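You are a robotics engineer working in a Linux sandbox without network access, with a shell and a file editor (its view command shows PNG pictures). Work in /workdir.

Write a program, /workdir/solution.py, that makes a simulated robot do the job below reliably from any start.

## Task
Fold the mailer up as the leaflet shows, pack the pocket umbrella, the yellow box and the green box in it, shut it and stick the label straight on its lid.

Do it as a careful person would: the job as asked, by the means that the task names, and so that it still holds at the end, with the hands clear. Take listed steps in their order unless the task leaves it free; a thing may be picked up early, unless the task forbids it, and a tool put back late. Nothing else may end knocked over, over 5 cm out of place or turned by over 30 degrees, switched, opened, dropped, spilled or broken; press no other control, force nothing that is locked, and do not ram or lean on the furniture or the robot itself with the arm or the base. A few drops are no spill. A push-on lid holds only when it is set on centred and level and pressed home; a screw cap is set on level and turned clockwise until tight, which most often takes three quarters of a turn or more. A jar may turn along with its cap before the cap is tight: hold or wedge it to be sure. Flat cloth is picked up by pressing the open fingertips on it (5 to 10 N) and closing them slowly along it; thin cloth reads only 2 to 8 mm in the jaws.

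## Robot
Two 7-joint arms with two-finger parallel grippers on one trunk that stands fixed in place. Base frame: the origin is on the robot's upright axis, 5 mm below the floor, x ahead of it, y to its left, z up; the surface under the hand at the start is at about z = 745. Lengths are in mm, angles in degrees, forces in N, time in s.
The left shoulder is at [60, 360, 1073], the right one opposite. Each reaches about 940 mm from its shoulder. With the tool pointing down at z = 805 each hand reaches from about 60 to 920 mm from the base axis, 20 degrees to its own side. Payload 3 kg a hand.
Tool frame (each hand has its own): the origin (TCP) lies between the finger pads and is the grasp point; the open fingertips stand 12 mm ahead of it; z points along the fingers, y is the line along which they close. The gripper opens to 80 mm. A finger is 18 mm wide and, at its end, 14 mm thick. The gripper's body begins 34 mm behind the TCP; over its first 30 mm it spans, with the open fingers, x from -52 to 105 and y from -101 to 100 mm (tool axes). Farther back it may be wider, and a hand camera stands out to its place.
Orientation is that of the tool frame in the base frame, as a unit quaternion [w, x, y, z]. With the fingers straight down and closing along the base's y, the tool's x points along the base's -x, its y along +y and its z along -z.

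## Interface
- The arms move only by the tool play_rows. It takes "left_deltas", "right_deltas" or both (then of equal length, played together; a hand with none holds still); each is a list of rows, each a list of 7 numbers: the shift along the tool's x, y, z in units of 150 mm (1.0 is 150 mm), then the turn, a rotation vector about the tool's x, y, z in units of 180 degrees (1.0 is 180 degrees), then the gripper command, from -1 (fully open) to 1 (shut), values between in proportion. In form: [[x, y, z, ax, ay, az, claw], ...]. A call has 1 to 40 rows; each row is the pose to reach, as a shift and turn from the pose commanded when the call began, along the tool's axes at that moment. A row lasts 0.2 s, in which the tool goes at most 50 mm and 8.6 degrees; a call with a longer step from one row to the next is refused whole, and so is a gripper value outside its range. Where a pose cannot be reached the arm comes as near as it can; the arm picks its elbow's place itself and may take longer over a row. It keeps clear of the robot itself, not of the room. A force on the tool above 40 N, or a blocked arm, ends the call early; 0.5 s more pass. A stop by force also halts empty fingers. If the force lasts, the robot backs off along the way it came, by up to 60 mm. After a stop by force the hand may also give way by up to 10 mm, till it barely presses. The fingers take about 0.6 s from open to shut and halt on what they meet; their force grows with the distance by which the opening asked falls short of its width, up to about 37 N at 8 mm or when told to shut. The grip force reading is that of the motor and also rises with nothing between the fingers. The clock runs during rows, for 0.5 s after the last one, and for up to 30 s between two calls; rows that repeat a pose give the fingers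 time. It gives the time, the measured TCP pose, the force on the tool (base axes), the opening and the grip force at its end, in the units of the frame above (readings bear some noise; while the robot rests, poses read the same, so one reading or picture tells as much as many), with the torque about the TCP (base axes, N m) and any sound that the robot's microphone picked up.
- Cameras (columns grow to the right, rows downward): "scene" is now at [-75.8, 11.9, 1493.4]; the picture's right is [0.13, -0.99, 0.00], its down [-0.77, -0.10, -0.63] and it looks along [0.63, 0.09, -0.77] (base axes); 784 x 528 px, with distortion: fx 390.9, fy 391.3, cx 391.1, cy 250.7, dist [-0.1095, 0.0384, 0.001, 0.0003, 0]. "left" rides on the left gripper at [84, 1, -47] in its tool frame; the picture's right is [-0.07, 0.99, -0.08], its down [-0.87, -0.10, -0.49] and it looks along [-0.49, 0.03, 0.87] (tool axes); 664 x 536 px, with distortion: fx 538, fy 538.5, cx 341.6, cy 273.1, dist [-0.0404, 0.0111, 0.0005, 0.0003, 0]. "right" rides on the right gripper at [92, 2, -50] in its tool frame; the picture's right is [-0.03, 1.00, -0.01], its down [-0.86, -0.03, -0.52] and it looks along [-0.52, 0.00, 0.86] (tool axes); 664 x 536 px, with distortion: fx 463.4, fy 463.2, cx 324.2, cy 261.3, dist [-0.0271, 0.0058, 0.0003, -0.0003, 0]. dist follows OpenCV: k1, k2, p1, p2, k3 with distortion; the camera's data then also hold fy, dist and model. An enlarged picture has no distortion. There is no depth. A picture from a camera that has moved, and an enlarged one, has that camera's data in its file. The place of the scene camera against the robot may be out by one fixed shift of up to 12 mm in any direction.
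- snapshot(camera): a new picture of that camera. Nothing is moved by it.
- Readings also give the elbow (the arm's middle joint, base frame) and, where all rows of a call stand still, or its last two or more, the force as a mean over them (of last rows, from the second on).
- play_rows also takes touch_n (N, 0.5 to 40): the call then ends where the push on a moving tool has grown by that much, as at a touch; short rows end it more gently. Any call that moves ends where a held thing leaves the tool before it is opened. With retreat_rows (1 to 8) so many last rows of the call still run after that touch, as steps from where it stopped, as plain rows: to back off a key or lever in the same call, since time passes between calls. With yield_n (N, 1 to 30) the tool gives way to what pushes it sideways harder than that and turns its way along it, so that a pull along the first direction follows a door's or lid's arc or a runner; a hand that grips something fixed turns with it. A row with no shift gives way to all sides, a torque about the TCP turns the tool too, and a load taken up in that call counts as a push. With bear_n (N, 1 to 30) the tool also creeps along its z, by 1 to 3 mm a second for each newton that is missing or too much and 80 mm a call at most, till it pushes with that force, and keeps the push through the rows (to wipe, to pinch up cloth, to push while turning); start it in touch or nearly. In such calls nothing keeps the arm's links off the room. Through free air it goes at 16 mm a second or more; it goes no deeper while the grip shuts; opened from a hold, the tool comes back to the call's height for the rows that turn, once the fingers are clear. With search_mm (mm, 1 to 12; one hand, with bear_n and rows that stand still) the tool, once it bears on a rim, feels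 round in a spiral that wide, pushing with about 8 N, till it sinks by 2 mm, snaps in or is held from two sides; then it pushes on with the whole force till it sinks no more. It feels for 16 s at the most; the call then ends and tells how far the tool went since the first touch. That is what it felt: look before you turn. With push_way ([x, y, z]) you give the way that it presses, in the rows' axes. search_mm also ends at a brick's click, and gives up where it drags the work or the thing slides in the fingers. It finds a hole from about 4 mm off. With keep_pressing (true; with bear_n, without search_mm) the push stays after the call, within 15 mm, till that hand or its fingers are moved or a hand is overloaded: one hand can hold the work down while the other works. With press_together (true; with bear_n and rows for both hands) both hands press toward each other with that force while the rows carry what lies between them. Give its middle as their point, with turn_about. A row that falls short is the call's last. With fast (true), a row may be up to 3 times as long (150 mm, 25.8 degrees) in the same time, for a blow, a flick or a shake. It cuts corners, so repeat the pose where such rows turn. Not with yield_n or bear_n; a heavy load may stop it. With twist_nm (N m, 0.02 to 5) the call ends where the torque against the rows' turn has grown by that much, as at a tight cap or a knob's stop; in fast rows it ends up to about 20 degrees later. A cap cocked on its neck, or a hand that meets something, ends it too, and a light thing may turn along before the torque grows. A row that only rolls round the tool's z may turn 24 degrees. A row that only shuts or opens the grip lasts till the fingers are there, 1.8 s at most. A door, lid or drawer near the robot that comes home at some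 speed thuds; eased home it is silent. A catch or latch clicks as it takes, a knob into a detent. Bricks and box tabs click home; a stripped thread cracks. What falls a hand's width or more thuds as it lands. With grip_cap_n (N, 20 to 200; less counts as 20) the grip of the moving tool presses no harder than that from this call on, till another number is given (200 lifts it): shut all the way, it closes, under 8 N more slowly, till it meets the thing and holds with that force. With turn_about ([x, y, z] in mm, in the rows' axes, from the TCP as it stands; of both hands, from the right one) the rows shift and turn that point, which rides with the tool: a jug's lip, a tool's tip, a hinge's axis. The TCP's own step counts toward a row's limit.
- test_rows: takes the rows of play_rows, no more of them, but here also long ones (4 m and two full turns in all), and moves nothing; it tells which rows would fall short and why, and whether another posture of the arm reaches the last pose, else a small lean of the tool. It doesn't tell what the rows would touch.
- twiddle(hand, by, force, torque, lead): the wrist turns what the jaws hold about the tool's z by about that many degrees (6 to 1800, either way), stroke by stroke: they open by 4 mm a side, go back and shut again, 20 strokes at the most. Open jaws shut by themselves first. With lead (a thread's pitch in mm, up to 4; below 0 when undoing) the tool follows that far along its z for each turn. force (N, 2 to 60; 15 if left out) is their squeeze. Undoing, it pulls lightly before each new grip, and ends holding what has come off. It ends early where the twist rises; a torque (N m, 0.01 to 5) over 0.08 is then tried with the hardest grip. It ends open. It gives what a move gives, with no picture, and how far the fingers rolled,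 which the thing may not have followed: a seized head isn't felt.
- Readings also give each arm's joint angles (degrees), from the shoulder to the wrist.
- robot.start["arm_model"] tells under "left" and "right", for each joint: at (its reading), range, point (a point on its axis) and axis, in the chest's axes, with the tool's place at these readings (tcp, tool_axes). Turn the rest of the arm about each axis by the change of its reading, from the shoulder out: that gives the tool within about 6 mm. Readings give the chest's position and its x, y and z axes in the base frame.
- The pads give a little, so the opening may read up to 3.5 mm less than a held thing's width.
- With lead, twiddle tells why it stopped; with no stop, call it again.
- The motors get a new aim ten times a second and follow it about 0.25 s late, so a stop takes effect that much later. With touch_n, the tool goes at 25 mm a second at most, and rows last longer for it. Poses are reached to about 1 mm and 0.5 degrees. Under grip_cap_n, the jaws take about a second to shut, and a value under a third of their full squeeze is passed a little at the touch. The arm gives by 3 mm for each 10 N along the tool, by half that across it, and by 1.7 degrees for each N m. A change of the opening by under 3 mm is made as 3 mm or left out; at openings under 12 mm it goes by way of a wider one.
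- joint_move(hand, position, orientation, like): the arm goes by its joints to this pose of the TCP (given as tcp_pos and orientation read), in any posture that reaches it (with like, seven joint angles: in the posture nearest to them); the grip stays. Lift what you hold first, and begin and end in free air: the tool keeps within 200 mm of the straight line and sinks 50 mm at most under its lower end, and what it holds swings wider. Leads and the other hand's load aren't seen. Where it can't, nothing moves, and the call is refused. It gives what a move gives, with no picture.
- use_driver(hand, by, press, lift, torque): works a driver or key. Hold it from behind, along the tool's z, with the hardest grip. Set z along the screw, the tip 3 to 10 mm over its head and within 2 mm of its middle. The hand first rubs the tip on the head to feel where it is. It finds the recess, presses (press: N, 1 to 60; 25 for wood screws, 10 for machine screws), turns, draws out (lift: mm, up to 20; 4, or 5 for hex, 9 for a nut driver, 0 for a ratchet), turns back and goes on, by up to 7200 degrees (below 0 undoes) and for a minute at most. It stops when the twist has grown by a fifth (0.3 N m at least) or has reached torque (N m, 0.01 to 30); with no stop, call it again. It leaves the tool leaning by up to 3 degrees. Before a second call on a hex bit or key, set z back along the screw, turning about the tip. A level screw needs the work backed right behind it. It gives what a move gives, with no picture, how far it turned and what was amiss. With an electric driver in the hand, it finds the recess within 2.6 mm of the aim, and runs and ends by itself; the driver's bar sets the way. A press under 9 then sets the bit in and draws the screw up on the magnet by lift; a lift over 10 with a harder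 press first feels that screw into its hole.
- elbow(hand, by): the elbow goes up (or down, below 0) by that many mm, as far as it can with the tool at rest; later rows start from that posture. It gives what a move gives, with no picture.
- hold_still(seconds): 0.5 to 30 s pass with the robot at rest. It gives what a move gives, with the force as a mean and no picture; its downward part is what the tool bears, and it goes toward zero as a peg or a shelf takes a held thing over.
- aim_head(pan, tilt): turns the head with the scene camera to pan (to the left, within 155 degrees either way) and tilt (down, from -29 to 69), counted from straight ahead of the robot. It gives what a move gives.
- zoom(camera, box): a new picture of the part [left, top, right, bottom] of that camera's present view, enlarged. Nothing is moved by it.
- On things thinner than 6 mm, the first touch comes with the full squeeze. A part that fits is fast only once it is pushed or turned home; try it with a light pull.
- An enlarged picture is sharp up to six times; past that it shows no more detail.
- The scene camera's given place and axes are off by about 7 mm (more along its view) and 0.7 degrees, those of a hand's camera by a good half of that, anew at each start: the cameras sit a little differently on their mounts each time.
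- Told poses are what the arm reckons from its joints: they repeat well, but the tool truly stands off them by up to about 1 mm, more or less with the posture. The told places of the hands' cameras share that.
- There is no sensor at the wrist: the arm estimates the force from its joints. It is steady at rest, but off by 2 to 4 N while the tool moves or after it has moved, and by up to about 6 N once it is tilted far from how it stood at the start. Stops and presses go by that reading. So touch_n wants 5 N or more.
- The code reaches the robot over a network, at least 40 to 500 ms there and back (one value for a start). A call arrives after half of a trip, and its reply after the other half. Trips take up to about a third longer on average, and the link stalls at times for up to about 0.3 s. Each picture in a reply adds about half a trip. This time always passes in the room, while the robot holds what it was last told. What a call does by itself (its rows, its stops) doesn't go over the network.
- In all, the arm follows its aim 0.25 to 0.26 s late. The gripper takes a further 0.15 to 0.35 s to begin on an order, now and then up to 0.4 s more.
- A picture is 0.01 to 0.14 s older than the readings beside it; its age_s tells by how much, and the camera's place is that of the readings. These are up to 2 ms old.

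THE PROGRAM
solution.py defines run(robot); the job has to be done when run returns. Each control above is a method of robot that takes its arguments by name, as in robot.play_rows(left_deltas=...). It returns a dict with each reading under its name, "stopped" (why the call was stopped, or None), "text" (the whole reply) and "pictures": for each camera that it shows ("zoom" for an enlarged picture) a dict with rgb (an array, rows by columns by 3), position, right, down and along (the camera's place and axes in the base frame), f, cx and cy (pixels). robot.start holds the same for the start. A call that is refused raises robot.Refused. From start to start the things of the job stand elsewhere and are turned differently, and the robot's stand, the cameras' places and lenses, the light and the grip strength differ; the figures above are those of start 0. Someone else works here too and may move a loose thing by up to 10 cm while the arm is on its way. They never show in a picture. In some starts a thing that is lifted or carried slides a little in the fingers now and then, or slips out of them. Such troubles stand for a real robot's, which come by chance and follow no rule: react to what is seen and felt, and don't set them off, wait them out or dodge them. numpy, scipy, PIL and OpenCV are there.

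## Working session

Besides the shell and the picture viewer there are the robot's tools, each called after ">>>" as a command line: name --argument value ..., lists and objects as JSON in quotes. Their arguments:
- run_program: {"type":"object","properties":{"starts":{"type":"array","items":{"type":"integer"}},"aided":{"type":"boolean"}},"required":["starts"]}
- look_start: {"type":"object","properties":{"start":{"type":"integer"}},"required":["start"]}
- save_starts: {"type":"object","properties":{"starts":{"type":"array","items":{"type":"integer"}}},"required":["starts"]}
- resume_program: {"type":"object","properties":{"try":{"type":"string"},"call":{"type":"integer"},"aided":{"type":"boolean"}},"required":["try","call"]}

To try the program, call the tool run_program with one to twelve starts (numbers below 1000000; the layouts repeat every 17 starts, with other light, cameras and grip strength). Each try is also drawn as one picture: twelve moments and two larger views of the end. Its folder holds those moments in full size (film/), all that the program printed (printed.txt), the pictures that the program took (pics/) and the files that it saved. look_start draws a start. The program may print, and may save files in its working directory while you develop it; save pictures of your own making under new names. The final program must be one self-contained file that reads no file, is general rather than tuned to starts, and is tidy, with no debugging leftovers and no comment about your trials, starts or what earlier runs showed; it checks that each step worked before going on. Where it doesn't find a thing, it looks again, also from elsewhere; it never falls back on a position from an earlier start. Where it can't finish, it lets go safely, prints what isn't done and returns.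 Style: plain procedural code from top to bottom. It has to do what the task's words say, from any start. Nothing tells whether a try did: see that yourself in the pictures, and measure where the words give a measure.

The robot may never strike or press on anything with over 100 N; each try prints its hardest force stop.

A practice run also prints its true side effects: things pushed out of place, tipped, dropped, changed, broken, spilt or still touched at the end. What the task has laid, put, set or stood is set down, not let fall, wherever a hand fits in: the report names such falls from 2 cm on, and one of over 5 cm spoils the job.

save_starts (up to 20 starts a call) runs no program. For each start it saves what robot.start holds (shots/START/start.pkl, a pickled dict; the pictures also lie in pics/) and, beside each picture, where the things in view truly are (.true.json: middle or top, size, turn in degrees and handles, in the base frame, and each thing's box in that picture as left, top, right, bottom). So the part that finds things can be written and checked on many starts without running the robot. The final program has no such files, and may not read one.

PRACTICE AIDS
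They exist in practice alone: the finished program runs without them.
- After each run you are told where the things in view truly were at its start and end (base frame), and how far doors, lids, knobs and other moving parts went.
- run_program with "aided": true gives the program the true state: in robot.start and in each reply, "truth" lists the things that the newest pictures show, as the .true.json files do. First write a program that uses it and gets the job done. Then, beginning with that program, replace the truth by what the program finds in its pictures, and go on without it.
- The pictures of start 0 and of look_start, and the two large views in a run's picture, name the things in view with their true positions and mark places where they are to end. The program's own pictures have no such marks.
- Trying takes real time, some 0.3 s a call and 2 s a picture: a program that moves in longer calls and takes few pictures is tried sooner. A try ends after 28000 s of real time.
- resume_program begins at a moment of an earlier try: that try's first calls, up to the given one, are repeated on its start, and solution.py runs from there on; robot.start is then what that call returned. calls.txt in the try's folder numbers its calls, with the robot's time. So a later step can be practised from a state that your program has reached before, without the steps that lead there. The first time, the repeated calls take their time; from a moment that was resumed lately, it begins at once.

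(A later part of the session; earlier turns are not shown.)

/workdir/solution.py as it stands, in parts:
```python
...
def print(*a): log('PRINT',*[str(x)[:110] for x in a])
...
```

>>> run_program --starts '[222,224,225,226,227,228,229,230]' --aided true

```text
start 222: the program ran to its end; ended at 790 s after 401 calls; force stops 0; side effects: none; picture: runs/143_start222/film.png
truly, at the start (base frame, mm): mailer middle [443.0, -82.0, 743.0], turned -105.0 degrees; pocket umbrella middle [644.0, 210.0, 754.0], turned -65.0 degrees; mailer inside top [447.0, -83.0, 744.0], turned -105.0 degrees; yellow box middle [668.0, 362.0, 752.0], turned -12.0 degrees; green box middle [361.0, -380.0, 753.0], turned -114.0 degrees; label middle [652.0, -321.0, 816.0], turned -101.0 degrees; mailer right inner wall middle [391.0, -271.0, 743.0], turned to 0.0 degrees (shut 90.0, open 0.0); mailer left inner wall middle [495.0, 108.0, 743.0], turned to 0.0 degrees (shut 90.0, open 0.0); mailer right wall top middle [400.0, -241.0, 743.0], turned to 0.0 degrees (shut 90.0, open 0.0); mailer right back ear middle [496.0, -228.0, 743.0], turned to 0.0 degrees (shut 90.0, open 0.0); mailer right outer wall middle [408.0, -210.0, 743.0], turned to 0.0 degrees (shut 90.0, open 0.0); mailer left wall top middle [487.0, 77.0, 743.0], turned to 0.0 degrees (shut 90.0, open 0.0); mailer left outer wall middle [478.0, 46.0, 743.0], turned to 0.0 degrees (shut 90.0, open 0.0); mailer left front ear middle [391.0, 65.0, 743.0], turned to -0.0 degrees (shut 90.0, open 0.0); mailer right lid wing middle [588.0, -239.0, 743.0], turned to 0.0 degrees (shut 90.0, open 0.0); mailer right front ear middle [324.0, -181.0, 743.0], turned to -0.0 degrees (shut 90.0, open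 0.0)
truly, at the end (base frame, mm): mailer middle [518.0, 4.0, 743.0], turned -89.0 degrees; label middle [518.0, -18.0, 800.0], turned -92.0 degrees; label feeder middle [689.0, -328.0, 779.0], turned -101.0 degrees
truly, parts that move: mailer right inner wall turns from 90 (shut) to 0 (open) degrees: 0 at the start, 0 to 109.8 on the way, 89.9 at the end; mailer left inner wall turns from 90 (shut) to 0 (open) degrees: 0 at the start, 0 to 107.2 on the way, 88.9 at the end; mailer right wall top turns from 90 (shut) to 0 (open) degrees: 0 at the start, 0 to 99.1 on the way, 89.4 at the end; mailer right back ear turns from 90 (shut) to 0 (open) degrees: 0 at the start, 0 to 154 on the way, 89.5 at the end; mailer right outer wall turns from 90 (shut) to 0 (open) degrees: 0 at the start, 0 to 90.5 on the way, 89.5 at the end; mailer left wall top turns from 90 (shut) to 0 (open) degrees: 0 at the start, 0 to 99.3 on the way, 90.4 at the end; mailer left outer wall turns from 90 (shut) to 0 (open) degrees: 0 at the start, 0 to 90.5 on the way, 89.5 at the end; mailer left front ear turns from 90 (shut) to 0 (open) degrees: -0 at the start, -0 to 157.6 on the way, 89.5 at the end

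start 224: the program ran to its end; ended at 825 s after 413 calls; force stops 0; side effects: none; picture: runs/143_start224/film.png
truly, at the start (base frame, mm): mailer middle [485.0, 46.0, 743.0], turned -107.0 degrees; pocket umbrella middle [605.0, 329.0, 754.0], turned -161.0 degrees; mailer inside top [489.0, 45.0, 744.0], turned -107.0 degrees; yellow box middle [603.0, 430.0, 753.0], turned -132.0 degrees; green box middle [474.0, -385.0, 754.0], turned 108.0 degrees; label middle [623.0, -274.0, 816.0], turned -108.0 degrees; label feeder middle [660.0, -286.0, 779.0], turned -108.0 degrees; mailer left inner wall middle [542.0, 234.0, 743.0], turned to 0.0 degrees (shut 90.0, open 0.0); mailer left wall top middle [533.0, 204.0, 743.0], turned to 0.0 degrees (shut 90.0, open 0.0); mailer left outer wall middle [523.0, 173.0, 743.0], turned to 0.0 degrees (shut 90.0, open 0.0); mailer right lid wing middle [626.0, -115.0, 743.0], turned to 0.0 degrees (shut 90.0, open 0.0); mailer left back ear middle [607.0, 142.0, 743.0], turned to 0.0 degrees (shut 90.0, open 0.0); mailer left front ear middle [436.0, 193.0, 743.0], turned to -0.0 degrees (shut 90.0, open 0.0); mailer right back ear middle [534.0, -102.0, 743.0], turned to 0.0 degrees (shut 90.0, open 0.0); mailer tuck flap middle [739.0, -30.0, 743.0], turned to -0.0 degrees (shut 90.0, open 0.0); mailer lid middle [657.0, -6.0, 743.0], turned to -0.0 degrees (shut 90.0, open 0.0)
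truly, at the end (base frame, mm): label middle [520.0, 31.0, 800.0], turned -91.0 degrees; mailer left wall top middle [520.0, 155.0, 801.0], turned to 89.4 degrees (shut 90.0, open 0.0); label feeder middle [660.0, -285.0, 779.0], turned -108.0 degrees; mailer left outer wall middle [520.0, 158.0, 772.0], turned to 89.5 degrees (shut 90.0, open 0.0); mailer left lid wing middle [521.0, 147.0, 777.0], turned to 88.9 degrees (shut 90.0, open 0.0); mailer left inner wall middle [520.0, 151.0, 772.0], turned to 89.9 degrees (shut 90.0, open 0.0)
truly, parts that move: mailer left inner wall turns from 90 (shut) to 0 (open) degrees: 0 at the start, 0 to 107.1 on the way, 89.9 at the end; mailer left wall top turns from 90 (shut) to 0 (open) degrees: 0 at the start, 0 to 99.4 on the way, 89.4 at the end; mailer left outer wall turns from 90 (shut) to 0 (open) degrees: 0 at the start, 0 to 90.5 on the way, 89.5 at the end; mailer right lid wing turns from 90 (shut) to 0 (open) degrees: 0 at the start, -0.1 to 120.2 on the way, 88.9 at the end; mailer left back ear turns from 90 (shut) to 0 (open) degrees: 0 at the start, 0 to 159.3 on the way, 89.5 at the end; mailer left front ear turns from 90 (shut) to 0 (open) degrees: -0 at the start, -0 to 155.2 on the way, 89.5 at the end; mailer right back ear turns from 90 (shut) to 0 (open) degrees: 0 at the start, 0 to 156.8 on the way, 89.5 at the end; mailer tuck flap turns from 90 (shut) to 0 (open) degrees: -0 at the start, -0 to 114.2 on the way, 88 at the end

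start 225: the program ran to its end; ended at 839 s after 410 calls; force stops 0; side effects: none; picture: runs/143_start225/film.png
truly, at the start (base frame, mm): mailer middle [504.0, 141.0, 744.0], turned -97.0 degrees; pocket umbrella middle [662.0, 352.0, 755.0], turned -125.0 degrees; mailer inside top [508.0, 140.0, 745.0], turned -97.0 degrees; yellow box middle [433.0, -137.0, 753.0], turned 158.0 degrees; green box middle [441.0, 425.0, 754.0], turned -64.0 degrees; label middle [566.0, -255.0, 817.0], turned -107.0 degrees; mailer left inner wall middle [527.0, 336.0, 744.0], turned to 0.0 degrees (shut 90.0, open 0.0); mailer left wall top middle [524.0, 304.0, 744.0], turned to 0.0 degrees (shut 90.0, open 0.0); mailer left outer wall middle [520.0, 272.0, 744.0], turned to -0.0 degrees (shut 90.0, open 0.0); mailer left back ear middle [608.0, 257.0, 744.0], turned to 0.0 degrees (shut 90.0, open 0.0); mailer left front ear middle [431.0, 277.0, 744.0], turned to -0.0 degrees (shut 90.0, open 0.0); mailer right front ear middle [401.0, 25.0, 744.0], turned to -0.0 degrees (shut 90.0, open 0.0); mailer right inner wall middle [481.0, -55.0, 744.0], turned to 0.0 degrees (shut 90.0, open 0.0); mailer right wall top middle [485.0, -23.0, 744.0], turned to 0.0 degrees (shut 90.0, open 0.0); mailer right outer wall middle [489.0, 9.0, 744.0], turned to 0.0 degrees (shut 90.0, open 0.0); mailer left lid wing middle [697.0, 232.0, 744.0], turned to 0.0 degrees (shut 90.0, open 0.0)
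truly, at the end (base frame, mm): mailer middle [528.0, 75.0, 744.0], turned -90.0 degrees; label middle [531.0, 51.0, 801.0], turned -89.0 degrees; label feeder middle [602.0, -266.0, 780.0], turned -107.0 degrees; mailer left wall top middle [528.0, 175.0, 802.0], turned to 90.2 degrees (shut 90.0, open 0.0); mailer left outer wall middle [528.0, 178.0, 773.0], turned to 89.5 degrees (shut 90.0, open 0.0); mailer left lid wing middle [528.0, 167.0, 778.0], turned to 88.9 degrees (shut 90.0, open 0.0); mailer left inner wall middle [528.0, 171.0, 773.0], turned to 89.1 degrees (shut 90.0, open 0.0)
truly, parts that move: mailer left inner wall turns from 90 (shut) to 0 (open) degrees: 0 at the start, 0 to 107.2 on the way, 89.1 at the end; mailer left wall top turns from 90 (shut) to 0 (open) degrees: 0 at the start, 0 to 99.3 on the way, 90.2 at the end; mailer left outer wall turns from 90 (shut) to 0 (open) degrees: -0 at the start, -0 to 90.5 on the way, 89.5 at the end; mailer left back ear turns from 90 (shut) to 0 (open) degrees: 0 at the start, 0 to 155 on the way, 89.5 at the end; mailer left front ear turns from 90 (shut) to 0 (open) degrees: -0 at the start, -0 to 159.9 on the way, 89.5 at the end; mailer right front ear turns from 90 (shut) to 0 (open) degrees: -0 at the start, -0 to 155.4 on the way, 89.5 at the end; mailer right inner wall turns from 90 (shut) to 0 (open) degrees: 0 at the start, 0 to 105.1 on the way, 89.9 at the end; mailer right wall top turns from 90 (shut) to 0 (open) degrees: 0 at the start, 0 to 99.2 on the way, 89.4 at the end

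start 226: the program ran to its end; ended at 903 s after 440 calls; force stops 0; side effects: none; picture: runs/143_start226/film.png
truly, at the start (base frame, mm): mailer middle [593.0, 94.0, 734.0], turned 141.0 degrees; pocket umbrella middle [637.0, 312.0, 746.0], turned -77.0 degrees; mailer inside top [590.0, 91.0, 736.0], turned 141.0 degrees; yellow box middle [490.0, 294.0, 744.0], turned -143.0 degrees; green box middle [586.0, -468.0, 746.0], turned -23.0 degrees; label middle [758.0, -387.0, 808.0], turned -117.0 degrees; mailer right front ear middle [550.0, 243.0, 734.0], turned to -0.0 degrees (shut 90.0, open 0.0); mailer right outer wall middle [490.0, 177.0, 734.0], turned to 0.0 degrees (shut 90.0, open 0.0); mailer right wall top middle [464.0, 197.0, 734.0], turned to 0.0 degrees (shut 90.0, open 0.0); mailer left lid wing middle [567.0, -118.0, 734.0], turned to 0.0 degrees (shut 90.0, open 0.0); mailer right inner wall middle [440.0, 217.0, 734.0], turned to 0.0 degrees (shut 90.0, open 0.0); mailer tuck flap middle [426.0, -112.0, 734.0], turned to -0.0 degrees (shut 90.0, open 0.0); mailer lid middle [480.0, -46.0, 734.0], turned to -0.0 degrees (shut 90.0, open 0.0); mailer front wall middle [649.0, 164.0, 734.0], turned to 0.0 degrees (shut 90.0, open 0.0); mailer right back ear middle [438.0, 104.0, 734.0], turned to 0.0 degrees (shut 90.0, open 0.0); mailer left back ear middle [636.0, -55.0, 734.0], turned to 0.0 degrees (shut 90.0, open 0.0)
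truly, at the end (base frame, mm): label middle [521.0, -34.0, 792.0], turned -90.0 degrees
truly, parts that move: mailer right front ear turns from 90 (shut) to 0 (open) degrees: -0 at the start, -0 to 158.6 on the way, 89.5 at the end; mailer right outer wall turns from 90 (shut) to 0 (open) degrees: 0 at the start, -0.9 to 90.5 on the way, 89.5 at the end; mailer right wall top turns from 90 (shut) to 0 (open) degrees: 0 at the start, 0 to 99.3 on the way, 89.5 at the end; mailer left lid wing turns from 90 (shut) to 0 (open) degrees: 0 at the start, -0.5 to 120.1 on the way, 88.9 at the end; mailer right inner wall turns from 90 (shut) to 0 (open) degrees: 0 at the start, 0 to 101 on the way, 89.8 at the end; mailer tuck flap turns from 90 (shut) to 0 (open) degrees: -0 at the start, -0.4 to 117.7 on the way, 88 at the end; mailer lid turns from 90 (shut) to 0 (open) degrees: -0 at the start, -48.2 to 91.5 on the way, 91.5 at the end; mailer front wall turns from 90 (shut) to 0 (open) degrees: 0 at the start, -0.3 to 89.4 on the way, 89.4 at the end

start 227: the program ran to its end; ended at 900 s after 444 calls; force stops 1, the hardest at 40 N; side effects: none; picture: runs/143_start227/film.png
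truly, at the start (base frame, mm): mailer middle [528.0, -36.0, 751.0], turned -25.0 degrees; pocket umbrella middle [555.0, 336.0, 763.0], turned 100.0 degrees; mailer inside top [530.0, -33.0, 753.0], turned -25.0 degrees; yellow box middle [526.0, -251.0, 761.0], turned -72.0 degrees; green box middle [449.0, 327.0, 761.0], turned -53.0 degrees; label middle [624.0, -331.0, 825.0], turned -70.0 degrees; mailer tuck flap middle [641.0, 203.0, 751.0], turned to -0.0 degrees (shut 90.0, open 0.0); mailer lid middle [605.0, 126.0, 751.0], turned to -0.0 degrees (shut 90.0, open 0.0); mailer left lid wing middle [503.0, 176.0, 751.0], turned to 0.0 degrees (shut 90.0, open 0.0); label feeder middle [660.0, -318.0, 787.0], turned -70.0 degrees; mailer right front ear middle [605.0, -171.0, 751.0], turned to -0.0 degrees (shut 90.0, open 0.0); mailer right lid wing middle [708.0, 79.0, 751.0], turned to 0.0 degrees (shut 90.0, open 0.0); mailer back wall middle [567.0, 46.0, 751.0], turned to -0.0 degrees (shut 90.0, open 0.0); mailer right inner wall middle [706.0, -120.0, 751.0], turned to 0.0 degrees (shut 90.0, open 0.0); mailer right wall top middle [677.0, -107.0, 751.0], turned to 0.0 degrees (shut 90.0, open 0.0); mailer left back ear middle [451.0, 99.0, 751.0], turned to 0.0 degrees (shut 90.0, open 0.0)
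truly, at the end (base frame, mm): label middle [519.0, -20.0, 809.0], turned -92.0 degrees; label feeder middle [660.0, -318.0, 787.0], turned -70.0 degrees
truly, parts that move: mailer tuck flap turns from 90 (shut) to 0 (open) degrees: -0 at the start, -0.9 to 115.2 on the way, 88 at the end; mailer lid turns from 90 (shut) to 0 (open) degrees: -0 at the start, -29.1 to 91.5 on the way, 91.5 at the end; mailer left lid wing turns from 90 (shut) to 0 (open) degrees: 0 at the start, -0.6 to 118.9 on the way, 88.9 at the end; mailer right front ear turns from 90 (shut) to 0 (open) degrees: -0 at the start, -0 to 156.9 on the way, 89.5 at the end; mailer right lid wing turns from 90 (shut) to 0 (open) degrees: 0 at the start, 0 to 121 on the way, 88.9 at the end; mailer back wall turns from 90 (shut) to 0 (open) degrees: -0 at the start, -0 to 117.3 on the way, 90.7 at the end; mailer right inner wall turns from 90 (shut) to 0 (open) degrees: 0 at the start, 0 to 109.7 on the way, 90.3 at the end; mailer right wall top turns from 90 (shut) to 0 (open) degrees: 0 at the start, 0 to 99.2 on the way, 89 at the end

start 228: the program ran to its end; ended at 986 s after 430 calls; force stops 0; side effects: none; picture: runs/143_start228/film.png
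truly, at the start (base frame, mm): mailer middle [499.0, 30.0, 747.0], turned 42.0 degrees; pocket umbrella middle [570.0, 427.0, 759.0], turned -38.0 degrees; mailer inside top [496.0, 33.0, 749.0], turned 42.0 degrees; yellow box middle [635.0, 287.0, 757.0], turned -5.0 degrees; green box middle [442.0, -216.0, 758.0], turned 119.0 degrees; label middle [605.0, -327.0, 821.0], turned -119.0 degrees; label feeder middle [638.0, -346.0, 783.0], turned -119.0 degrees; mailer left front ear middle [464.0, -121.0, 747.0], turned to -0.0 degrees (shut 90.0, open 0.0); mailer front wall middle [559.0, -37.0, 747.0], turned to 0.0 degrees (shut 90.0, open 0.0); mailer left outer wall middle [400.0, -59.0, 747.0], turned to 0.0 degrees (shut 90.0, open 0.0); mailer left wall top middle [376.0, -80.0, 747.0], turned to 0.0 degrees (shut 90.0, open 0.0); mailer left inner wall middle [353.0, -101.0, 747.0], turned to 0.0 degrees (shut 90.0, open 0.0); mailer right lid wing middle [462.0, 240.0, 747.0], turned to 0.0 degrees (shut 90.0, open 0.0); mailer right back ear middle [534.0, 181.0, 747.0], turned to 0.0 degrees (shut 90.0, open 0.0); mailer right front ear middle [653.0, 49.0, 747.0], turned to -0.0 degrees (shut 90.0, open 0.0); mailer right inner wall middle [645.0, 161.0, 747.0], turned to 0.0 degrees (shut 90.0, open 0.0)
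truly, at the end (base frame, mm): label middle [523.0, -15.0, 805.0], turned -89.0 degrees; label feeder middle [638.0, -346.0, 783.0], turned -119.0 degrees
truly, parts that move: mailer left front ear turns from 90 (shut) to 0 (open) degrees: -0 at the start, -0 to 156.6 on the way, 89.5 at the end; mailer front wall turns from 90 (shut) to 0 (open) degrees: 0 at the start, 0 to 89.4 on the way, 89.4 at the end; mailer left outer wall turns from 90 (shut) to 0 (open) degrees: 0 at the start, 0 to 90.5 on the way, 89.5 at the end; mailer left wall top turns from 90 (shut) to 0 (open) degrees: 0 at the start, 0 to 99.2 on the way, 89.4 at the end; mailer left inner wall turns from 90 (shut) to 0 (open) degrees: 0 at the start, 0 to 103.8 on the way, 89.9 at the end; mailer right lid wing turns from 90 (shut) to 0 (open) degrees: 0 at the start, 0 to 120.4 on the way, 88.9 at the end; mailer right back ear turns from 90 (shut) to 0 (open) degrees: 0 at the start, 0 to 157.6 on the way, 89.5 at the end; mailer right front ear turns from 90 (shut) to 0 (open) degrees: -0 at the start, -0 to 158.9 on the way, 89.5 at the end

start 229: the program ran to its end; ended at 865 s after 455 calls; force stops 0; side effects: none; picture: runs/143_start229/film.png
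truly, at the start (base frame, mm): mailer middle [424.0, -41.0, 732.0], turned -76.0 degrees; pocket umbrella middle [516.0, 371.0, 743.0], turned 130.0 degrees; mailer inside top [428.0, -40.0, 734.0], turned -76.0 degrees; yellow box middle [290.0, 270.0, 741.0], turned -67.0 degrees; green box middle [353.0, -289.0, 742.0], turned 146.0 degrees; label middle [626.0, -342.0, 806.0], turned -96.0 degrees; mailer right inner wall middle [473.0, -232.0, 732.0], turned to 0.0 degrees (shut 90.0, open 0.0); mailer right wall top middle [465.0, -201.0, 732.0], turned to 0.0 degrees (shut 90.0, open 0.0); mailer right outer wall middle [457.0, -170.0, 732.0], turned to 0.0 degrees (shut 90.0, open 0.0); mailer right back ear middle [542.0, -143.0, 732.0], turned to 0.0 degrees (shut 90.0, open 0.0); mailer right front ear middle [369.0, -187.0, 732.0], turned to -0.0 degrees (shut 90.0, open 0.0); label feeder middle [664.0, -346.0, 768.0], turned -96.0 degrees; mailer left lid wing middle [572.0, 113.0, 732.0], turned to 0.0 degrees (shut 90.0, open 0.0); mailer right lid wing middle [627.0, -107.0, 732.0], turned to 0.0 degrees (shut 90.0, open 0.0); mailer left back ear middle [480.0, 104.0, 732.0], turned to 0.0 degrees (shut 90.0, open 0.0); mailer back wall middle [512.0, -19.0, 732.0], turned to -0.0 degrees (shut 90.0, open 0.0)
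truly, at the end (base frame, mm): label middle [520.0, -18.0, 790.0], turned -93.0 degrees; label feeder middle [664.0, -346.0, 768.0], turned -96.0 degrees
truly, parts that move: mailer right inner wall turns from 90 (shut) to 0 (open) degrees: 0 at the start, 0 to 105.9 on the way, 89.5 at the end; mailer right wall top turns from 90 (shut) to 0 (open) degrees: 0 at the start, 0 to 99.3 on the way, 89.8 at the end; mailer right outer wall turns from 90 (shut) to 0 (open) degrees: 0 at the start, 0 to 90.5 on the way, 89.5 at the end; mailer right back ear turns from 90 (shut) to 0 (open) degrees: 0 at the start, 0 to 156.7 on the way, 89.5 at the end; mailer right front ear turns from 90 (shut) to 0 (open) degrees: -0 at the start, -0 to 160.2 on the way, 89.5 at the end; mailer left lid wing turns from 90 (shut) to 0 (open) degrees: 0 at the start, 0 to 119.7 on the way, 88.9 at the end; mailer right lid wing turns from 90 (shut) to 0 (open) degrees: 0 at the start, 0 to 120.4 on the way, 88.9 at the end; mailer left back ear turns from 90 (shut) to 0 (open) degrees: 0 at the start, 0 to 158.9 on the way, 89.5 at the end

start 230: the program ran to its end; ended at 974 s after 423 calls; force stops 1, the hardest at 40 N; side effects: none; picture: runs/143_start230/film.png
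truly, at the start (base frame, mm): mailer middle [426.0, 68.0, 740.0], turned -72.0 degrees; pocket umbrella middle [651.0, 373.0, 751.0], turned -84.0 degrees; mailer inside top [430.0, 69.0, 742.0], turned -72.0 degrees; yellow box middle [426.0, 416.0, 750.0], turned -126.0 degrees; green box middle [464.0, -199.0, 751.0], turned 44.0 degrees; label middle [628.0, -191.0, 814.0], turned -86.0 degrees; mailer left back ear middle [473.0, 216.0, 740.0], turned to 0.0 degrees (shut 90.0, open 0.0); mailer left wall top middle [377.0, 225.0, 740.0], turned to 0.0 degrees (shut 90.0, open 0.0); mailer left inner wall middle [367.0, 256.0, 740.0], turned to 0.0 degrees (shut 90.0, open 0.0); mailer left outer wall middle [386.0, 194.0, 740.0], turned to 0.0 degrees (shut 90.0, open 0.0); mailer left lid wing middle [564.0, 230.0, 740.0], turned to 0.0 degrees (shut 90.0, open 0.0); mailer back wall middle [513.0, 95.0, 740.0], turned to -0.0 degrees (shut 90.0, open 0.0); mailer left front ear middle [303.0, 162.0, 740.0], turned to -0.0 degrees (shut 90.0, open 0.0); mailer lid middle [597.0, 122.0, 740.0], turned to -0.0 degrees (shut 90.0, open 0.0); mailer right front ear middle [379.0, -80.0, 740.0], turned to -0.0 degrees (shut 90.0, open 0.0); mailer right outer wall middle [466.0, -58.0, 740.0], turned to 0.0 degrees (shut 90.0, open 0.0)
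truly, at the end (base frame, mm): mailer middle [515.0, 143.0, 740.0], turned -90.0 degrees; label middle [516.0, 118.0, 798.0], turned -91.0 degrees; mailer left wall top middle [515.0, 243.0, 798.0], turned to 90.1 degrees (shut 90.0, open 0.0); mailer left front ear middle [480.0, 243.0, 768.0], turned to 89.5 degrees (shut 90.0, open 0.0); mailer left outer wall middle [515.0, 246.0, 769.0], turned to 89.5 degrees (shut 90.0, open 0.0); mailer left lid wing middle [515.0, 235.0, 774.0], turned to 88.9 degrees (shut 90.0, open 0.0); mailer left inner wall middle [515.0, 239.0, 770.0], turned to 89.2 degrees (shut 90.0, open 0.0); mailer lid middle [516.0, 143.0, 796.0], turned to 91.5 degrees (shut 90.0, open 0.0); mailer front wall middle [453.0, 143.0, 769.0], turned to 89.4 degrees (shut 90.0, open 0.0); mailer tuck flap middle [456.0, 143.0, 768.0], turned to 88.0 degrees (shut 90.0, open 0.0)
truly, parts that move: mailer left back ear turns from 90 (shut) to 0 (open) degrees: 0 at the start, 0 to 160 on the way, 89.5 at the end; mailer left wall top turns from 90 (shut) to 0 (open) degrees: 0 at the start, 0 to 99.3 on the way, 90.1 at the end; mailer left inner wall turns from 90 (shut) to 0 (open) degrees: 0 at the start, 0 to 107.7 on the way, 89.2 at the end; mailer left outer wall turns from 90 (shut) to 0 (open) degrees: 0 at the start, 0 to 90.5 on the way, 89.5 at the end; mailer left lid wing turns from 90 (shut) to 0 (open) degrees: 0 at the start, -0.5 to 120.2 on the way, 88.9 at the end; mailer back wall turns from 90 (shut) to 0 (open) degrees: -0 at the start, -0 to 118 on the way, 90.7 at the end; mailer left front ear turns from 90 (shut) to 0 (open) degrees: -0 at the start, -0 to 156.3 on the way, 89.5 at the end; mailer lid turns from 90 (shut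) to 0 (open) degrees: -0 at the start, -53.6 to 91.5 on the way, 91.5 at the end
```

```bash
cd /workdir; cat > dev/sm <<'E'
#!/bin/bash
T=90 W=400 /workdir/dev/lg $1 | sed -E 's/\[[0-9]+ (survey|clear_room|turn_blank|raise_walls|fold_all_ears|fold_right_side|fold_left_side|pack|shut|lay_label)\] //g; s/\/workdir\/runs\///' | grep -v "^insp\|^held\|blank \[\|cal \|^swivel\|locate .* 0.5[0-9] err" | awk '/label on box/{l=$0;next} /press_label/{print l}1' | cut -c1-200; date
E
chmod +x dev/sm; dev/sm
```

```text
143_start222
  items pocket [-0.9 27.  16. ] y2 t0 yellow [ 48.  -27.3  14. ] y1 t0 green  [-46.  -28.6  15. ] y1 t0
#399 label on box [22.  -0.4 59.  -3. ] 2 [798.0, 802.0] 1.0 err [ 0.2  0.6  1.5 -1. ]
[401 press_label] 
143_start224
  items pocket [ 1.6 22.  16. ] y2 t0 yellow [ 49.5 -28.1  15. ] y0 t0 green  [-42.5 -27.7  16. ] y1 t0
#411 label on box [24. -1. 59. -1.] 2 [798.0, 802.0] 1.0 err [-0.4  0.7  1.6 -1.6]
[413 press_label] 
143_start225
  items pocket [-1.8 23.  16. ] y2 t0 yellow [-47.2 -24.7  14. ] y0 t0 green  [ 43.9 -24.5  15. ] y0 t0
#408 label on box [24.  3. 59.  1.] 2 [799.0, 803.0] 1.0 err [-0.5 -0.6  1.7 -0.7]
[410 press_label] 
143_start226
  items pocket [ 1.6 24.  16. ] y-1 t0 yellow [ 51.5 -27.1  14. ] y0 t0 green  [-42.5 -31.7  16. ] y0 t0
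#438 label on box [29.  2. 59.  0.] 2 [790.0, 794.0] 1.0 err [-2.2  0.3  1.  -0.9]
[440 press_label] 
143_start227
<92 push_blank lj4=174>  #94 push_blank l e[8.6 3.3] F[0 0 0] g0.0[ -2   6  19 173 -39   4 -28] r e[7.8 0.3] F[0 0 2] g0.0[ 44  24 -10 137  12  18  18] out of reach ["left hand out of reach, approache
<95 withdraw lj4=174>  #95 withdraw l e[197.2   0.1] F[-1  0 -1] g0.0[ -4   6  21 174 -37   4 -30] out of reach ["left hand out of reach, approached as far as the arm can: row 1 (row 1: the arm would 
 #178 lock_side r e[2.3 0.6] F[-1  0  0] g20.9[ 47  28 -10 128  18  22  21] stopped in row 1 (left hand): force at 40 N (the r 
again yellow box
  items pocket [-1.9 26.9 16. ] y0 t0 yellow [-49.2 -24.7  14. ] y0 t0 green  [ 46.1 -29.4  14. ] y0 t0
#442 label on box [25. -1. 59. -2.] 2 [807.0, 811.0] 1.0 err [ 0.1  2.1  1.2 -2. ]
[444 press_label] 
143_start228
  items pocket [-1.5 27.  16. ] y2 t0 yellow [ 45.5 -29.2  14. ] y0 t0 green  [-46.5 -26.8  15. ] y0 t0
#428 label on box [24.  1. 59.  1.] 2 [803.0, 807.0] 1.0 err [-0.8  0.2  1.  -1.5]
[430 press_label] 
143_start229
 #246 bring l e[172.5  22.2] F[ 1 -1 -1] g28.9[ -8  22   4 139  -5  18 -66] stopped in row 6 (left hand): the held thing left  
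PRINT Trying again: the left arm stopped: stopped in row 6 (left hand): the held thing left the tool; the commanded 
  items pocket [-5.8 23.8 15. ] y9 t0 yellow [ 50.1 -30.3  13. ] y-1 t0 green  [-44.  -29.6  14. ] y1 t0
#453 label on box [23.   0.4 59.  -2. ] 2 [788.0, 792.0] 1.0 err [-0.2  0.6  0.9 -0.6]
[455 press_label] 
143_start230
 #173 lock_side r e[2.6 1. ] F[-2 -2  0] g20.7[ 55  41 -13 107  21  32  26] stopped in row 1 (left hand): force at 40 N (the r 
  items pocket [ 2.5 28.  15. ] y-6 t0 yellow [ 50.5 -30.1  14. ] y-1 t0 green  [-44.5 -26.8  15. ] y0 t0
#421 label on box [25.  1. 59. -1.] 2 [796.0, 800.0] 1.0 err [-0.2 -0.3  0.6 -0.9]
[423 press_label] 
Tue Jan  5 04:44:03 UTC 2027
```

```bash
cd /workdir; mkdir -p dev/bak/src143; cp src/* dev/bak/src143/; cat src/20_camera.py src/22_mailer.py src/24_things.py
```

```text
# ---------------------------------------------------------------- pictures

def view_of(picture, camera):
    """A picture with its camera's pose, corrected as far as the camera is calibrated."""
    told = pose(picture["position"], axes(picture["along"], np.array(picture["right"], float)))
    distortion = picture.get("dist")
    return {"camera": camera, "told": told, "pose": told @ state["mount"][camera],
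            "focal": np.array([picture["f"], picture.get("fy") or picture["f"]]),
            "centre": np.array([picture["cx"], picture["cy"]]),
            "distortion": np.zeros(5) if distortion is None else np.array(distortion, float),
            "tone": np.log(picture["rgb"].astype(np.float32) + 6)}


def look(camera):
    return view_of(state["robot"].snapshot(camera=camera)["pictures"][camera], camera)


def look_at(place, radius):
    """An enlarged picture of the scene camera."""
    whole = dict(state["scene"], pose=state["scene"]["told"] @ state["mount"]["scene"])
    size = np.array(whole["tone"].shape[1::-1])
    half = np.minimum(whole["focal"] * radius / carry(inv(whole["pose"]), place)[2] * [1.2, 1], size / 2 - 1)
    middle = np.clip(project(whole, place), half, size - 1 - half)
    box = [int(edge) for edge in np.r_[middle - half, middle + half]]
    return view_of(state["robot"].zoom(camera="scene", box=box)["pictures"]["zoom"], "scene")


def project(view, points):
    local = carry(inv(view["pose"]), points)
    x, y = np.moveaxis(np.clip(local[..., :2] / np.maximum(local[..., 2:], 1), -2, 2), -1, 0)
    k1, k2, p1, p2, k3 = view["distortion"]
    square = np.minimum(x * x + y * y, 2.5)
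    radial = 1 + square * (k1 + square * (k2 + square * k3))
    bent = [x * radial + 2 * p1 * x * y + p2 * (square + 2 * x * x), y * radial + 2 * p2 * x * y + p1 * (square + 2 * y * y)]
    return np.stack(bent, -1) * view["focal"] + view["centre"]


def on_level(view, pixels, height):
    """Where the pixels' rays meet a level plane."""
    flat = (np.reshape(pixels, (-1, 1, 2)) - view["centre"]) / view["focal"]
    flat = cv2.undistortPoints(flat, np.eye(3), view["distortion"])[:, 0]
    rays = np.c_[flat, np.ones(len(flat))] @ view["pose"][:3, :3].T
    eye = view["pose"][:3, 3]
    return eye + rays * (height - eye[2]) / np.minimum(rays[:, 2:], -0.01)


def in_picture(view, pixels, border=2):
    return np.all((pixels >= border) & (pixels < np.array(view["tone"].shape[1::-1]) - 1 - border), -1)


def sample(view, image, points):
    """The image's values at a grid of points in space, and whether the picture holds them."""
    pixels = project(view, points).astype(np.float32)
    return cv2.remap(image, pixels, None, cv2.INTER_LINEAR, borderMode=cv2.BORDER_REPLICATE), in_picture(view, pixels)


def blurred(image, width):
    return cv2.GaussianBlur(image, (0, 0), width)


def warmth(view):
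    """High on cardboard, low on the table, whatever the light."""
    return blurred(view["tone"] @ np.float32([0.7, 0.3, -1]), 0.8)


def brightness(view):
    return blurred(view["tone"].mean(2), 0.6)


def flat_pose(x, y, z, turn):
    return pose([x, y, z], rot(Z, turn))


def flat_numbers(frame):
    return np.r_[frame[:3, 3], heading(frame[:3, 0])]


def nudge(numbers):
    """A small motion: a shift and a rotation vector in degrees."""
    return pose(numbers[:3], Rotation.from_rotvec(np.radians(numbers[3:])).as_matrix())


def along_outline(corners, spacing, margin=0):
    """Points on an anticlockwise outline, and its outward normals there."""
    corners = np.c_[corners, np.zeros(len(corners))]
    points, normals = [], []
    for first, second in zip(corners, np.roll(corners, -1, 0)):
        length = norm(second - first)
        count = int(round((length - 2 * margin) / spacing))
        for index in range(count):
            points.append(first + unit(second - first) * (length / 2 + spacing * (index - (count - 1) / 2)))
            normals.append(np.cross(unit(second - first), Z))
    return np.array(points), np.array(normals)


def find_edges(view, image, points, normals, reach):
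    """Where the image falls most steeply along each normal: the pixels, and the size of each fall."""
    scale = np.median(norm(project(view, points + normals) - project(view, points), axis=1))
    count = int(2 * reach * scale) + 6
    offsets = np.arange(-count, count + 1) / (2 * scale)
    lines = points[:, None] + offsets[:, None] * normals[:, None]
    aside = np.cross(normals, unit(view["pose"][:3, 3] - points.mean(0)))[:, None] / scale
    values = np.mean([sample(view, image, lines + step * aside)[0] for step in (-2, -1, 0, 1, 2)], 0)
    falls = -gaussian_filter1d(values, 2, axis=1, order=1)[:, 4:-4] * 7
    rows, best = np.arange(len(points)), falls[:, 1:-1].argmax(1) + 1
    before, peak, after = (falls[rows, best + step] for step in (-1, 0, 1))
    shift = np.clip((after - before) / np.maximum(4 * peak - 2 * before - 2 * after, 1e-9), -1, 1)
    pixels = project(view, points + normals * (offsets[best + 4] + shift / (2 * scale))[:, None])
    return pixels, peak * (peak > np.maximum(before, after)) * in_picture(view, pixels, 4)


def misfit(view, points, normals, pixels):
    """How far the pixels lie beyond the points along their normals, in mm."""
    start = project(view, points)
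    outward = project(view, points + normals) - start
    return np.sum((pixels - start) * outward, 1) / np.maximum(np.sum(outward ** 2, 1), 1e-6)


# ---------------------------------------------------------------- seeing the mailer
# The mailer's frame: u to the right, v toward the lid, w up, from the table under the bottom panel's middle.

CARD, HALF_DEPTH, HALF_WIDTH, WALL, LID, WING_HINGE = 3.0, 61.6, 103.3, 58.0, 119.4, 91.7
BLANK_MIDDLE = np.array([0, 45, 0])


def rectangle(left, right, near, far):
    return np.array([(left, near), (right, near), (right, far), (left, far)], float)


def list_panels():
    """Each panel's parent, a point and the axis of its crease, and its outline in the flat blank."""
    flap = [(87.5, 239), (87.5, 269.5), (84.5, 280.5), (76.5, 288), (66, 291)]
    ear = [(100, 65), (157.7, 65), (157.7, 101.5), (133, 115.5), (100, 117.5)]
    wing = [(92, 123), (100, 123), (111, 128.5), (119, 136), (126.5, 146), (134.5, 159), (141, 172), (141, 215), (92, 233)]
    panels = {"bottom": ("table", (0, 0), X, rectangle(-HALF_WIDTH, HALF_WIDTH, -HALF_DEPTH, HALF_DEPTH)),
              "front wall": ("bottom", (0, -HALF_DEPTH), -X, rectangle(-100, 100, -119.8, -HALF_DEPTH)),
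              "back wall": ("bottom", (0, HALF_DEPTH), X, rectangle(-100, 100, HALF_DEPTH, 119.6)),
              "lid": ("back wall", (0, 119.6), X, rectangle(-93, 93, 119.6, 239)),
              "flap": ("lid", (0, 239), X, np.array(flap + [(-u, v) for u, v in flap[::-1]]))}
    for hand, side in SIDE.items():
        for name, parent, crease, outline in (
                ("front ear", "front wall", 100, [(u, -v) for u, v in ear[::-1]]), ("back ear", "back wall", 100, ear),
                ("wing", "lid", WING_HINGE, wing), ("outer wall", "bottom", HALF_WIDTH, rectangle(HALF_WIDTH, 161.5, -63.3, 63.3)),
                ("wall top", hand + " outer wall", 161.3, rectangle(161.3, 168, -59.5, 59.5)),
                ("inner wall", hand + " wall top", 168, [(168, -59.5), (224.5, -56.3), (224.5, 56.3), (168, 59.5)])):
            panels[f"{hand} {name}"] = parent, (side * crease, 0), -side * Y, (np.array(outline) * [side, 1])[::side]
    return panels


PANELS = list_panels()
WALLS_UP = {"front wall": 87, "back wall": 48}
EARS_IN = {**WALLS_UP, **{name: 81 for name in PANELS if "ear" in name}}
TRAY = {name: 90 if name.startswith(HANDS) else 88 for name in PANELS if "wall" in name or "ear" in name}
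RIGHT_SIDE_UP = {**EARS_IN, **{name: angle for name, angle in TRAY.items() if "left" not in name}}
SHUT = {**TRAY, "lid": 92, "flap": 90, "left wing": 90, "right wing": 90}
RIMS = {name: along_outline(panel[3], 5, 1.5) for name, panel in PANELS.items()}


def panel_frames(frame, folds):
    """The frames of the panels' middle planes."""
    frames = {"table": frame @ pose(CARD / 2 * Z)}
    for name, (parent, crease, axis, _) in PANELS.items():
        frames[name] = frames[parent] @ about([*crease, 0], axis, folds[name]) if name in folds else frames[parent]
    return frames


def rims(view, frames):
    """Points on all panels' edges, and the directions in which the camera sees past them."""
    points = np.vstack([carry(frames[name], rim[0]) for name, rim in RIMS.items()])
    normals = np.vstack([rim[1] @ frames[name][:3, :3].T for name, rim in RIMS.items()])
    faces = np.vstack([np.tile(frames[name][:3, 2], (len(rim[0]), 1)) for name, rim in RIMS.items()])
    outward = np.cross(np.cross(faces, normals), points - view["pose"][:3, 3])
    outward *= (np.copysign(1, np.sum(outward * normals, 1)) / norm(outward, axis=1))[:, None]
    return points + faces * np.copysign(CARD / 2, np.sum(outward * faces, 1))[:, None], outward


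def on_silhouette(view, frames):
    covered = np.zeros(view["tone"].shape[:2], np.uint8)
    for name, (*_, outline) in PANELS.items():
        corners = project(view, carry(frames[name], np.c_[outline, np.zeros(len(outline))]))
        cv2.fillPoly(covered, [np.round(corners).astype(np.int32)], 1)
    points, outward = rims(view, frames)
    hidden, seen = sample(view, covered, points + outward * [[[4]], [[7]]])
    return seen.all(0) & ~hidden.any(0)


def mailer_edges(view, frames, reach):
    """Which rim points show against the background, at which pixels, and how many should."""
    expected = np.flatnonzero(on_silhouette(view, frames))
    if len(expected) < 10:
        raise Trouble("the mailer is out of view")
    points, outward = rims(view, frames)
    pixels, falls = find_edges(view, warmth(view), points[expected], outward[expected], reach)
    return expected[falls > 0.04], pixels[falls > 0.04], len(expected)


def rim_misfit(view, frames, edges):
    points, outward = rims(view, frames)
    return misfit(view, points[edges[0]], outward[edges[0]], edges[1])


def fit_mailer(views, frame, freedom, folds={}, loose=(), reaches=(14, 8, 4, 3)):
    """Fits the mailer's pose, within a freedom in mm and degrees, and its loose folds.

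    Also gives the share of the silhouette that then fits."""
    def unpack(numbers):
        return frame @ nudge(numbers[:6] * freedom), {**folds, **{name: folds.get(name, 0) + 20 * change
                                                                  for name, change in zip(loose, numbers[6:])}}

    def errors(numbers):
        frames = panel_frames(*unpack(numbers))
        return np.concatenate([rim_misfit(view, frames, found) for view, found in zip(views, edges)])

    numbers = np.zeros(6 + len(loose))
    for reach in reaches:
        edges = [mailer_edges(view, panel_frames(*unpack(numbers)), reach) for view in views]
        numbers = least_squares(lambda trial: np.r_[errors(trial), trial], numbers, loss="cauchy", f_scale=reach / 4,
                                max_nfev=15).x
    return *unpack(numbers), np.sum(abs(errors(numbers)) < 1.5) / sum(found[2] for found in edges)


def from_above(view, image, frame, xs, ys):
    return sample(view, image, carry(frame, np.stack(np.broadcast_arrays(xs[:, None], ys, 0), -1)))


def search_blank(view, height):
    """The flat blank's rough pose: where its outline agrees best with the picture's edges."""
    xs, ys = np.arange(100, 1100, 4.0), np.arange(-700, 700, 4.0)
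    image, seen = from_above(view, warmth(view), pose(height * Z), xs, ys)
    slope = np.stack(np.gradient(blurred(image, 1.2)), -1) * seen[..., None]
    slope /= np.hypot(norm(slope, axis=2), 0.02)[..., None]
    found = []
    for turn in range(0, 360, 4):
        shape = np.zeros((135, 135), np.float32)
        for *_, outline in PANELS.values():
            cells = (outline - BLANK_MIDDLE[:2]) @ rot(Z, turn)[:2, :2].T / 4 + 67
            cv2.fillPoly(shape, [np.round(cells[:, ::-1]).astype(np.int32)], 1)
        _, score, _, (column, row) = cv2.minMaxLoc(cv2.matchTemplate(slope, np.stack(np.gradient(shape), -1), cv2.TM_CCORR))
        found.append((score, xs[row + 67], ys[column + 67], height, turn))
    return flat_pose(*max(found)[1:]) @ pose(-BLANK_MIDDLE)


def fit_cameras(views, frame, height_doubt):
    """Fits the cameras' mounts and the flat blank's pose to several views of it."""
    edges = [mailer_edges(view, panel_frames(fit_mailer([view], frame, [15, 15, 15, 1, 1, 3], reaches=(25, 14, 8, 4))[0], {}), 3)
             for view in views]
    doubt = {"scene": [10, 10, 14, 0.7, 0.7, 0.7], "left": [4, 4, 4, 0.4, 0.4, 0.4], "right": [4, 4, 4, 0.4, 0.4, 0.4]}

    def unpack(numbers):
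        mounts = {camera: nudge(part * doubt[camera]) for camera, part in zip(doubt, numbers[4:].reshape(3, 6))}
        return frame @ flat_pose(*numbers[:4] * [30, 30, height_doubt, 3]), mounts

    def errors(numbers):
        blank, mounts = unpack(numbers)
        return np.concatenate([rim_misfit(dict(view, pose=view["told"] @ mounts[view["camera"]]), panel_frames(blank, {}), found)
                               for view, found in zip(views, edges)] + [numbers / 4] * 64)

    frame, state["mount"] = unpack(least_squares(errors, np.zeros(22), loss="soft_l1", max_nfev=30).x)
    return frame


# ---------------------------------------------------------------- seeing the table and what stands on it

ITEMS = ("pocket umbrella", "yellow box", "green box")
SIZES = {"pocket umbrella": (145, 43, 25), "yellow box": (62, 36, 22), "green box": (70, 37, 24), "label feeder": (119, 107, 73)}
LABEL = rectangle(-30, 30, -45, 45)
TABLE = rectangle(4, 590, -595, 595)


def find_table(view, near):
    """The table's frame: the middle of its front edge, x inward."""
    def falls(turn):
        image, seen = from_above(view, view["tone"][..., 2].copy(), flat_pose(*near, turn), xs, ys)
        return [np.clip(slope, -0.3, 0.3) * seen for slope in np.gradient(blurred(image, 0.7))]

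    xs, ys = np.arange(-450, 300, 2.0), np.arange(-900, 900, 2.0)
    turn = max(np.arange(-20, 20, 0.5), key=lambda turn: falls(turn)[0][:, 200:700].sum(1).max())
    inward, leftward = falls(turn)
    front = inward[:, 200:700].sum(1).argmax()
    ends = np.mean(np.clip(blurred(leftward, 1.5), -0.03, 0.03)[front + 5:front + 220], 0)
    return flat_pose(*near, turn) @ pose([xs[front], ys[np.argmax(ends[:300] - ends[600:]) + 300], 0])


def region(view, frame, outline):
    """The part of a picture that shows a level outline."""
    mask = np.zeros(view["tone"].shape[:2], np.uint8)
    return cv2.fillPoly(mask, [np.round(project(view, carry(frame, along_outline(outline, 10)[0]))).astype(np.int32)], 1) > 0


def table_top(view):
    return region(view, state["table"], TABLE)


def table_tint(view):
    """The colour that the bare table has in this camera."""
    tones = view["tone"][table_top(view)]
    tint = np.median(tones[tones[:, 2] > np.percentile(tones[:, 2], 40)], 0)
    return tint - tint.mean()


def colour_of(view, name):
    """How much each pixel looks like this thing; 1 is about half way from the table's colour to the thing's."""
    red, green, blue = np.moveaxis(blurred(view["tone"], 0.8) - state["tint"][view["camera"]], 2, 0)
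    if name == "yellow box":
        return ((red + green) / 2 - blue) / 0.52
    if name == "green box":
        return (green - red) / 0.29 * (green > blue - 0.05)
    return (blue - red + 0.6 * (np.percentile(green[table_top(view)], 70) - green)) / 0.5


def patches(view, name, level):
    """The convex outlines, in pixels, of the patches on the table that have this thing's colour."""
    top = table_top(view)
    if not top.any():
        return []
    coloured = cv2.morphologyEx(((colour_of(view, name) > level) & top).astype(np.uint8), cv2.MORPH_OPEN, np.ones((3, 3)))
    joined = cv2.morphologyEx(coloured, cv2.MORPH_CLOSE, np.ones((5, 5)))
    return [cv2.convexHull(contour)[:, 0] for contour in cv2.findContours(joined, cv2.RETR_EXTERNAL, cv2.CHAIN_APPROX_SIMPLE)[0]]


def blob_of(view, name, level, near):
    """The patch that has this thing's size as well, or None."""
    blobs = []
    for hull in patches(view, name, level):
        middle = on_level(view, hull.mean(0), state["table"][2, 3])[0]
        model = project(view, middle + solid(name, SIZES[name])).astype(np.float32)
        ratio = (cv2.contourArea(hull) + 1) / (cv2.contourArea(cv2.convexHull(model)) + 1)
        if 0.5 < ratio < 1.8 and in_picture(view, hull).all() and (near is None or norm(middle - near) < 150):
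            blobs.append((abs(np.log(ratio)), hull))
    return min(blobs, key=lambda blob: blob[0])[1] if blobs else None


def lies_there(view, name):
    """Whether a close picture, which may hold only part of an item, shows it where it is thought to lie."""
    place, (length, width, height) = state["things"][name]
    inset = along_outline(rectangle(8 - length / 2, length / 2 - 8, 13 - width / 2, width / 2 - 13), 4)[0] + height * Z
    pixels = project(view, carry(place, inset))
    pixels = pixels[in_picture(view, pixels, 6)].tolist()
    return any(sum(cv2.pointPolygonTest(hull, pixel, False) > 0 for pixel in pixels) >= 0.9 * len(pixels)
               for hull in patches(view, name, 0.8))


def solid(name, size):
    """Points whose convex hull is the thing."""
    section = [(-1, -1), (-1, 1), (1, -1), (1, 1)]
    if name == "pocket umbrella":
        section = [(y * across, z * high) for y, z in section for across, high in ((1, 0.3), (0.8, 0.8), (0.3, 1))]
    return np.array([(x, y, z + 1) for x in (-1, 1) for y, z in section]) * size / 2


def fit_solid(name, sights):
    """Fits a thing's place, turn and size to its outlines in some views."""
    size, height = np.array(SIZES[name]), state["table"][2, 3]
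    ways = np.array([cos(np.arange(0, 360, 7.5)), sin(np.arange(0, 360, 7.5))])

    def errors(numbers):
        points = carry(flat_pose(*numbers[:2], height, numbers[2]), solid(name, numbers[3:]))
        return np.concatenate([((project(view, points) @ ways).max(0) - (hull @ ways).max(0) - 0.7)
                               * norm(points[0] - view["pose"][:3, 3]) / view["focal"][0] for view, hull in sights]
                              + [50 * (numbers[3:] / size - 1)])

    middle = on_level(sights[0][0], sights[0][1].mean(0), height + size[2] / 2)[0]
    return min((least_squares(errors, np.r_[middle[:2], turn, size], loss="soft_l1", max_nfev=20) for turn in range(0, 180, 45)),
               key=lambda fit: fit.cost)


def fit_thing(views, name, near=None):
    """A thing's pose on the table and its size, from the views that show it whole, or None."""
    found = []
    for level in (1, 0.8, 1.25):
        sights = [(view, hull) for view in views for hull in [blob_of(view, name, level, near)] if hull is not None]
        if sights:
            fit = fit_solid(name, sights)
            found.append((max(np.std(fit.fun) / 3.5, *abs(fit.x[3:] / SIZES[name] - 1) / [0.25, 0.35, 0.45]), *fit.x))
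            if min(found)[0] < 0.5:
                break
    state["debug"] = min(found) if found else None
    if not found or min(found)[0] > 1:
        return None
    _, x, y, turn, *size = min(found)
    return flat_pose(x, y, state["table"][2, 3], turn), np.array(size)


def contents(view):
    """The items that show in the tray's opening, each with how far to the right it lies."""
    rim = up(state["box"], WALL)
    opening, found = region(view, rim, rectangle(-93, 93, -58, 58)), {}
    card = np.percentile(colour_of(view, "yellow box")[opening], 70)
    for name, level, share in zip(ITEMS, (1.3, card + 0.65, 0.9), (0.12, 0.02, 0.02)):
        pixels = np.argwhere(opening & (colour_of(view, name) > level))[:, ::-1]
        if len(pixels) > share * opening.sum():
            found[name] = carry(inv(rim), on_level(view, pixels.mean(0), rim[2, 3]))[0, 0]
    return found


def fit_label(views, frame, freedom):
    """Fits the label's pose to its edges against what it lies on. Also gives the share of them that fit."""
    def errors(numbers):
        trial = frame @ flat_pose(*numbers * freedom)
        return np.concatenate([misfit(view, carry(trial, points), normals @ trial[:3, :3].T, pixels)[falls > 0.15]
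                               for view, (pixels, falls) in zip(views, edges)])

    points, normals = along_outline(LABEL, 3, 2)
    images = [cv2.morphologyEx(blurred(view["tone"][..., 2], 0.6), cv2.MORPH_CLOSE, np.ones((7, 7))) for view in views]
    numbers = np.zeros(4)
    for reach in (12, 6, 3):
        trial = frame @ flat_pose(*numbers * freedom)
        edges = [find_edges(view, image, carry(trial, points), normals @ trial[:3, :3].T, reach) for view, image in zip(views, images)]
        numbers = least_squares(lambda trial: np.r_[errors(trial), trial], numbers, loss="cauchy", f_scale=reach / 4).x
    return frame @ flat_pose(*numbers * freedom), np.sum(abs(errors(numbers)) < 1) / (len(points) * len(views))


def label_on_feeder(views, feeder):
    """The label's pose: its free end, toward -y, stands out over the feeder's front."""
    tops = [feeder[0] @ flat_pose(0, 0, SIZES["label feeder"][2] + 1.5, turn) for turn in range(0, 360, 90)]
    top = max(tops, key=lambda top: from_above(views[0], brightness(views[0]), top, np.arange(-20, 21), np.arange(-45, -10))[0].mean())
    return fit_label(views, top @ pose(-43 * Y), [10, 10, len(views) - 1, 5])
```

```bash
cd /workdir; dev/final; awk 'length>125{print FILENAME": "FNR": "length}' solution.py; python3 -m pyflakes solution.py 2>&1 | head; python3 - <<'E'
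import re,ast
t=open('/workdir/solution.py').read()
for n in re.findall(r'^def (\w+)',t,re.M)+re.findall(r'^([A-Z_]+) =',t,re.M):
    if len(re.findall(r'\b'+n+r'\b',t))<2: print('unused',n)
for f in ast.walk(ast.parse(t)):
    if isinstance(f,ast.FunctionDef):
        st={n.id for n in ast.walk(f) if isinstance(n,ast.Name) and isinstance(n.ctx,ast.Store)}|{a.arg for a in f.args.args}
        ld={n.id for n in ast.walk(f) if isinstance(n,ast.Name) and isinstance(n.ctx,ast.Load)}
        if st-ld-{'_','attempt'}: print(f.name,st-ld-{'_'})
E
```

```text
solution.py: 410: 131
solution.py: 512: 129
solution.py: 522: 129
solution.py: 532: 129
solution.py: 585: 129
solution.py: 630: 129
solution.py: 674: 135
solution.py: 682: 135
solution.py: 724: 126
solution.py: 808: 127
solution.py: 809: 127
solution.py: 887: 132
solution.py: 888: 136
solution.py: 945: 129
solution.py: 956: 140
solution.py: 1131: 128
solution.py: 1148: 126
solution.py: 1185: 126
solution.py: 1285: 130
python3.13: No module named pyflakes
unused run
```

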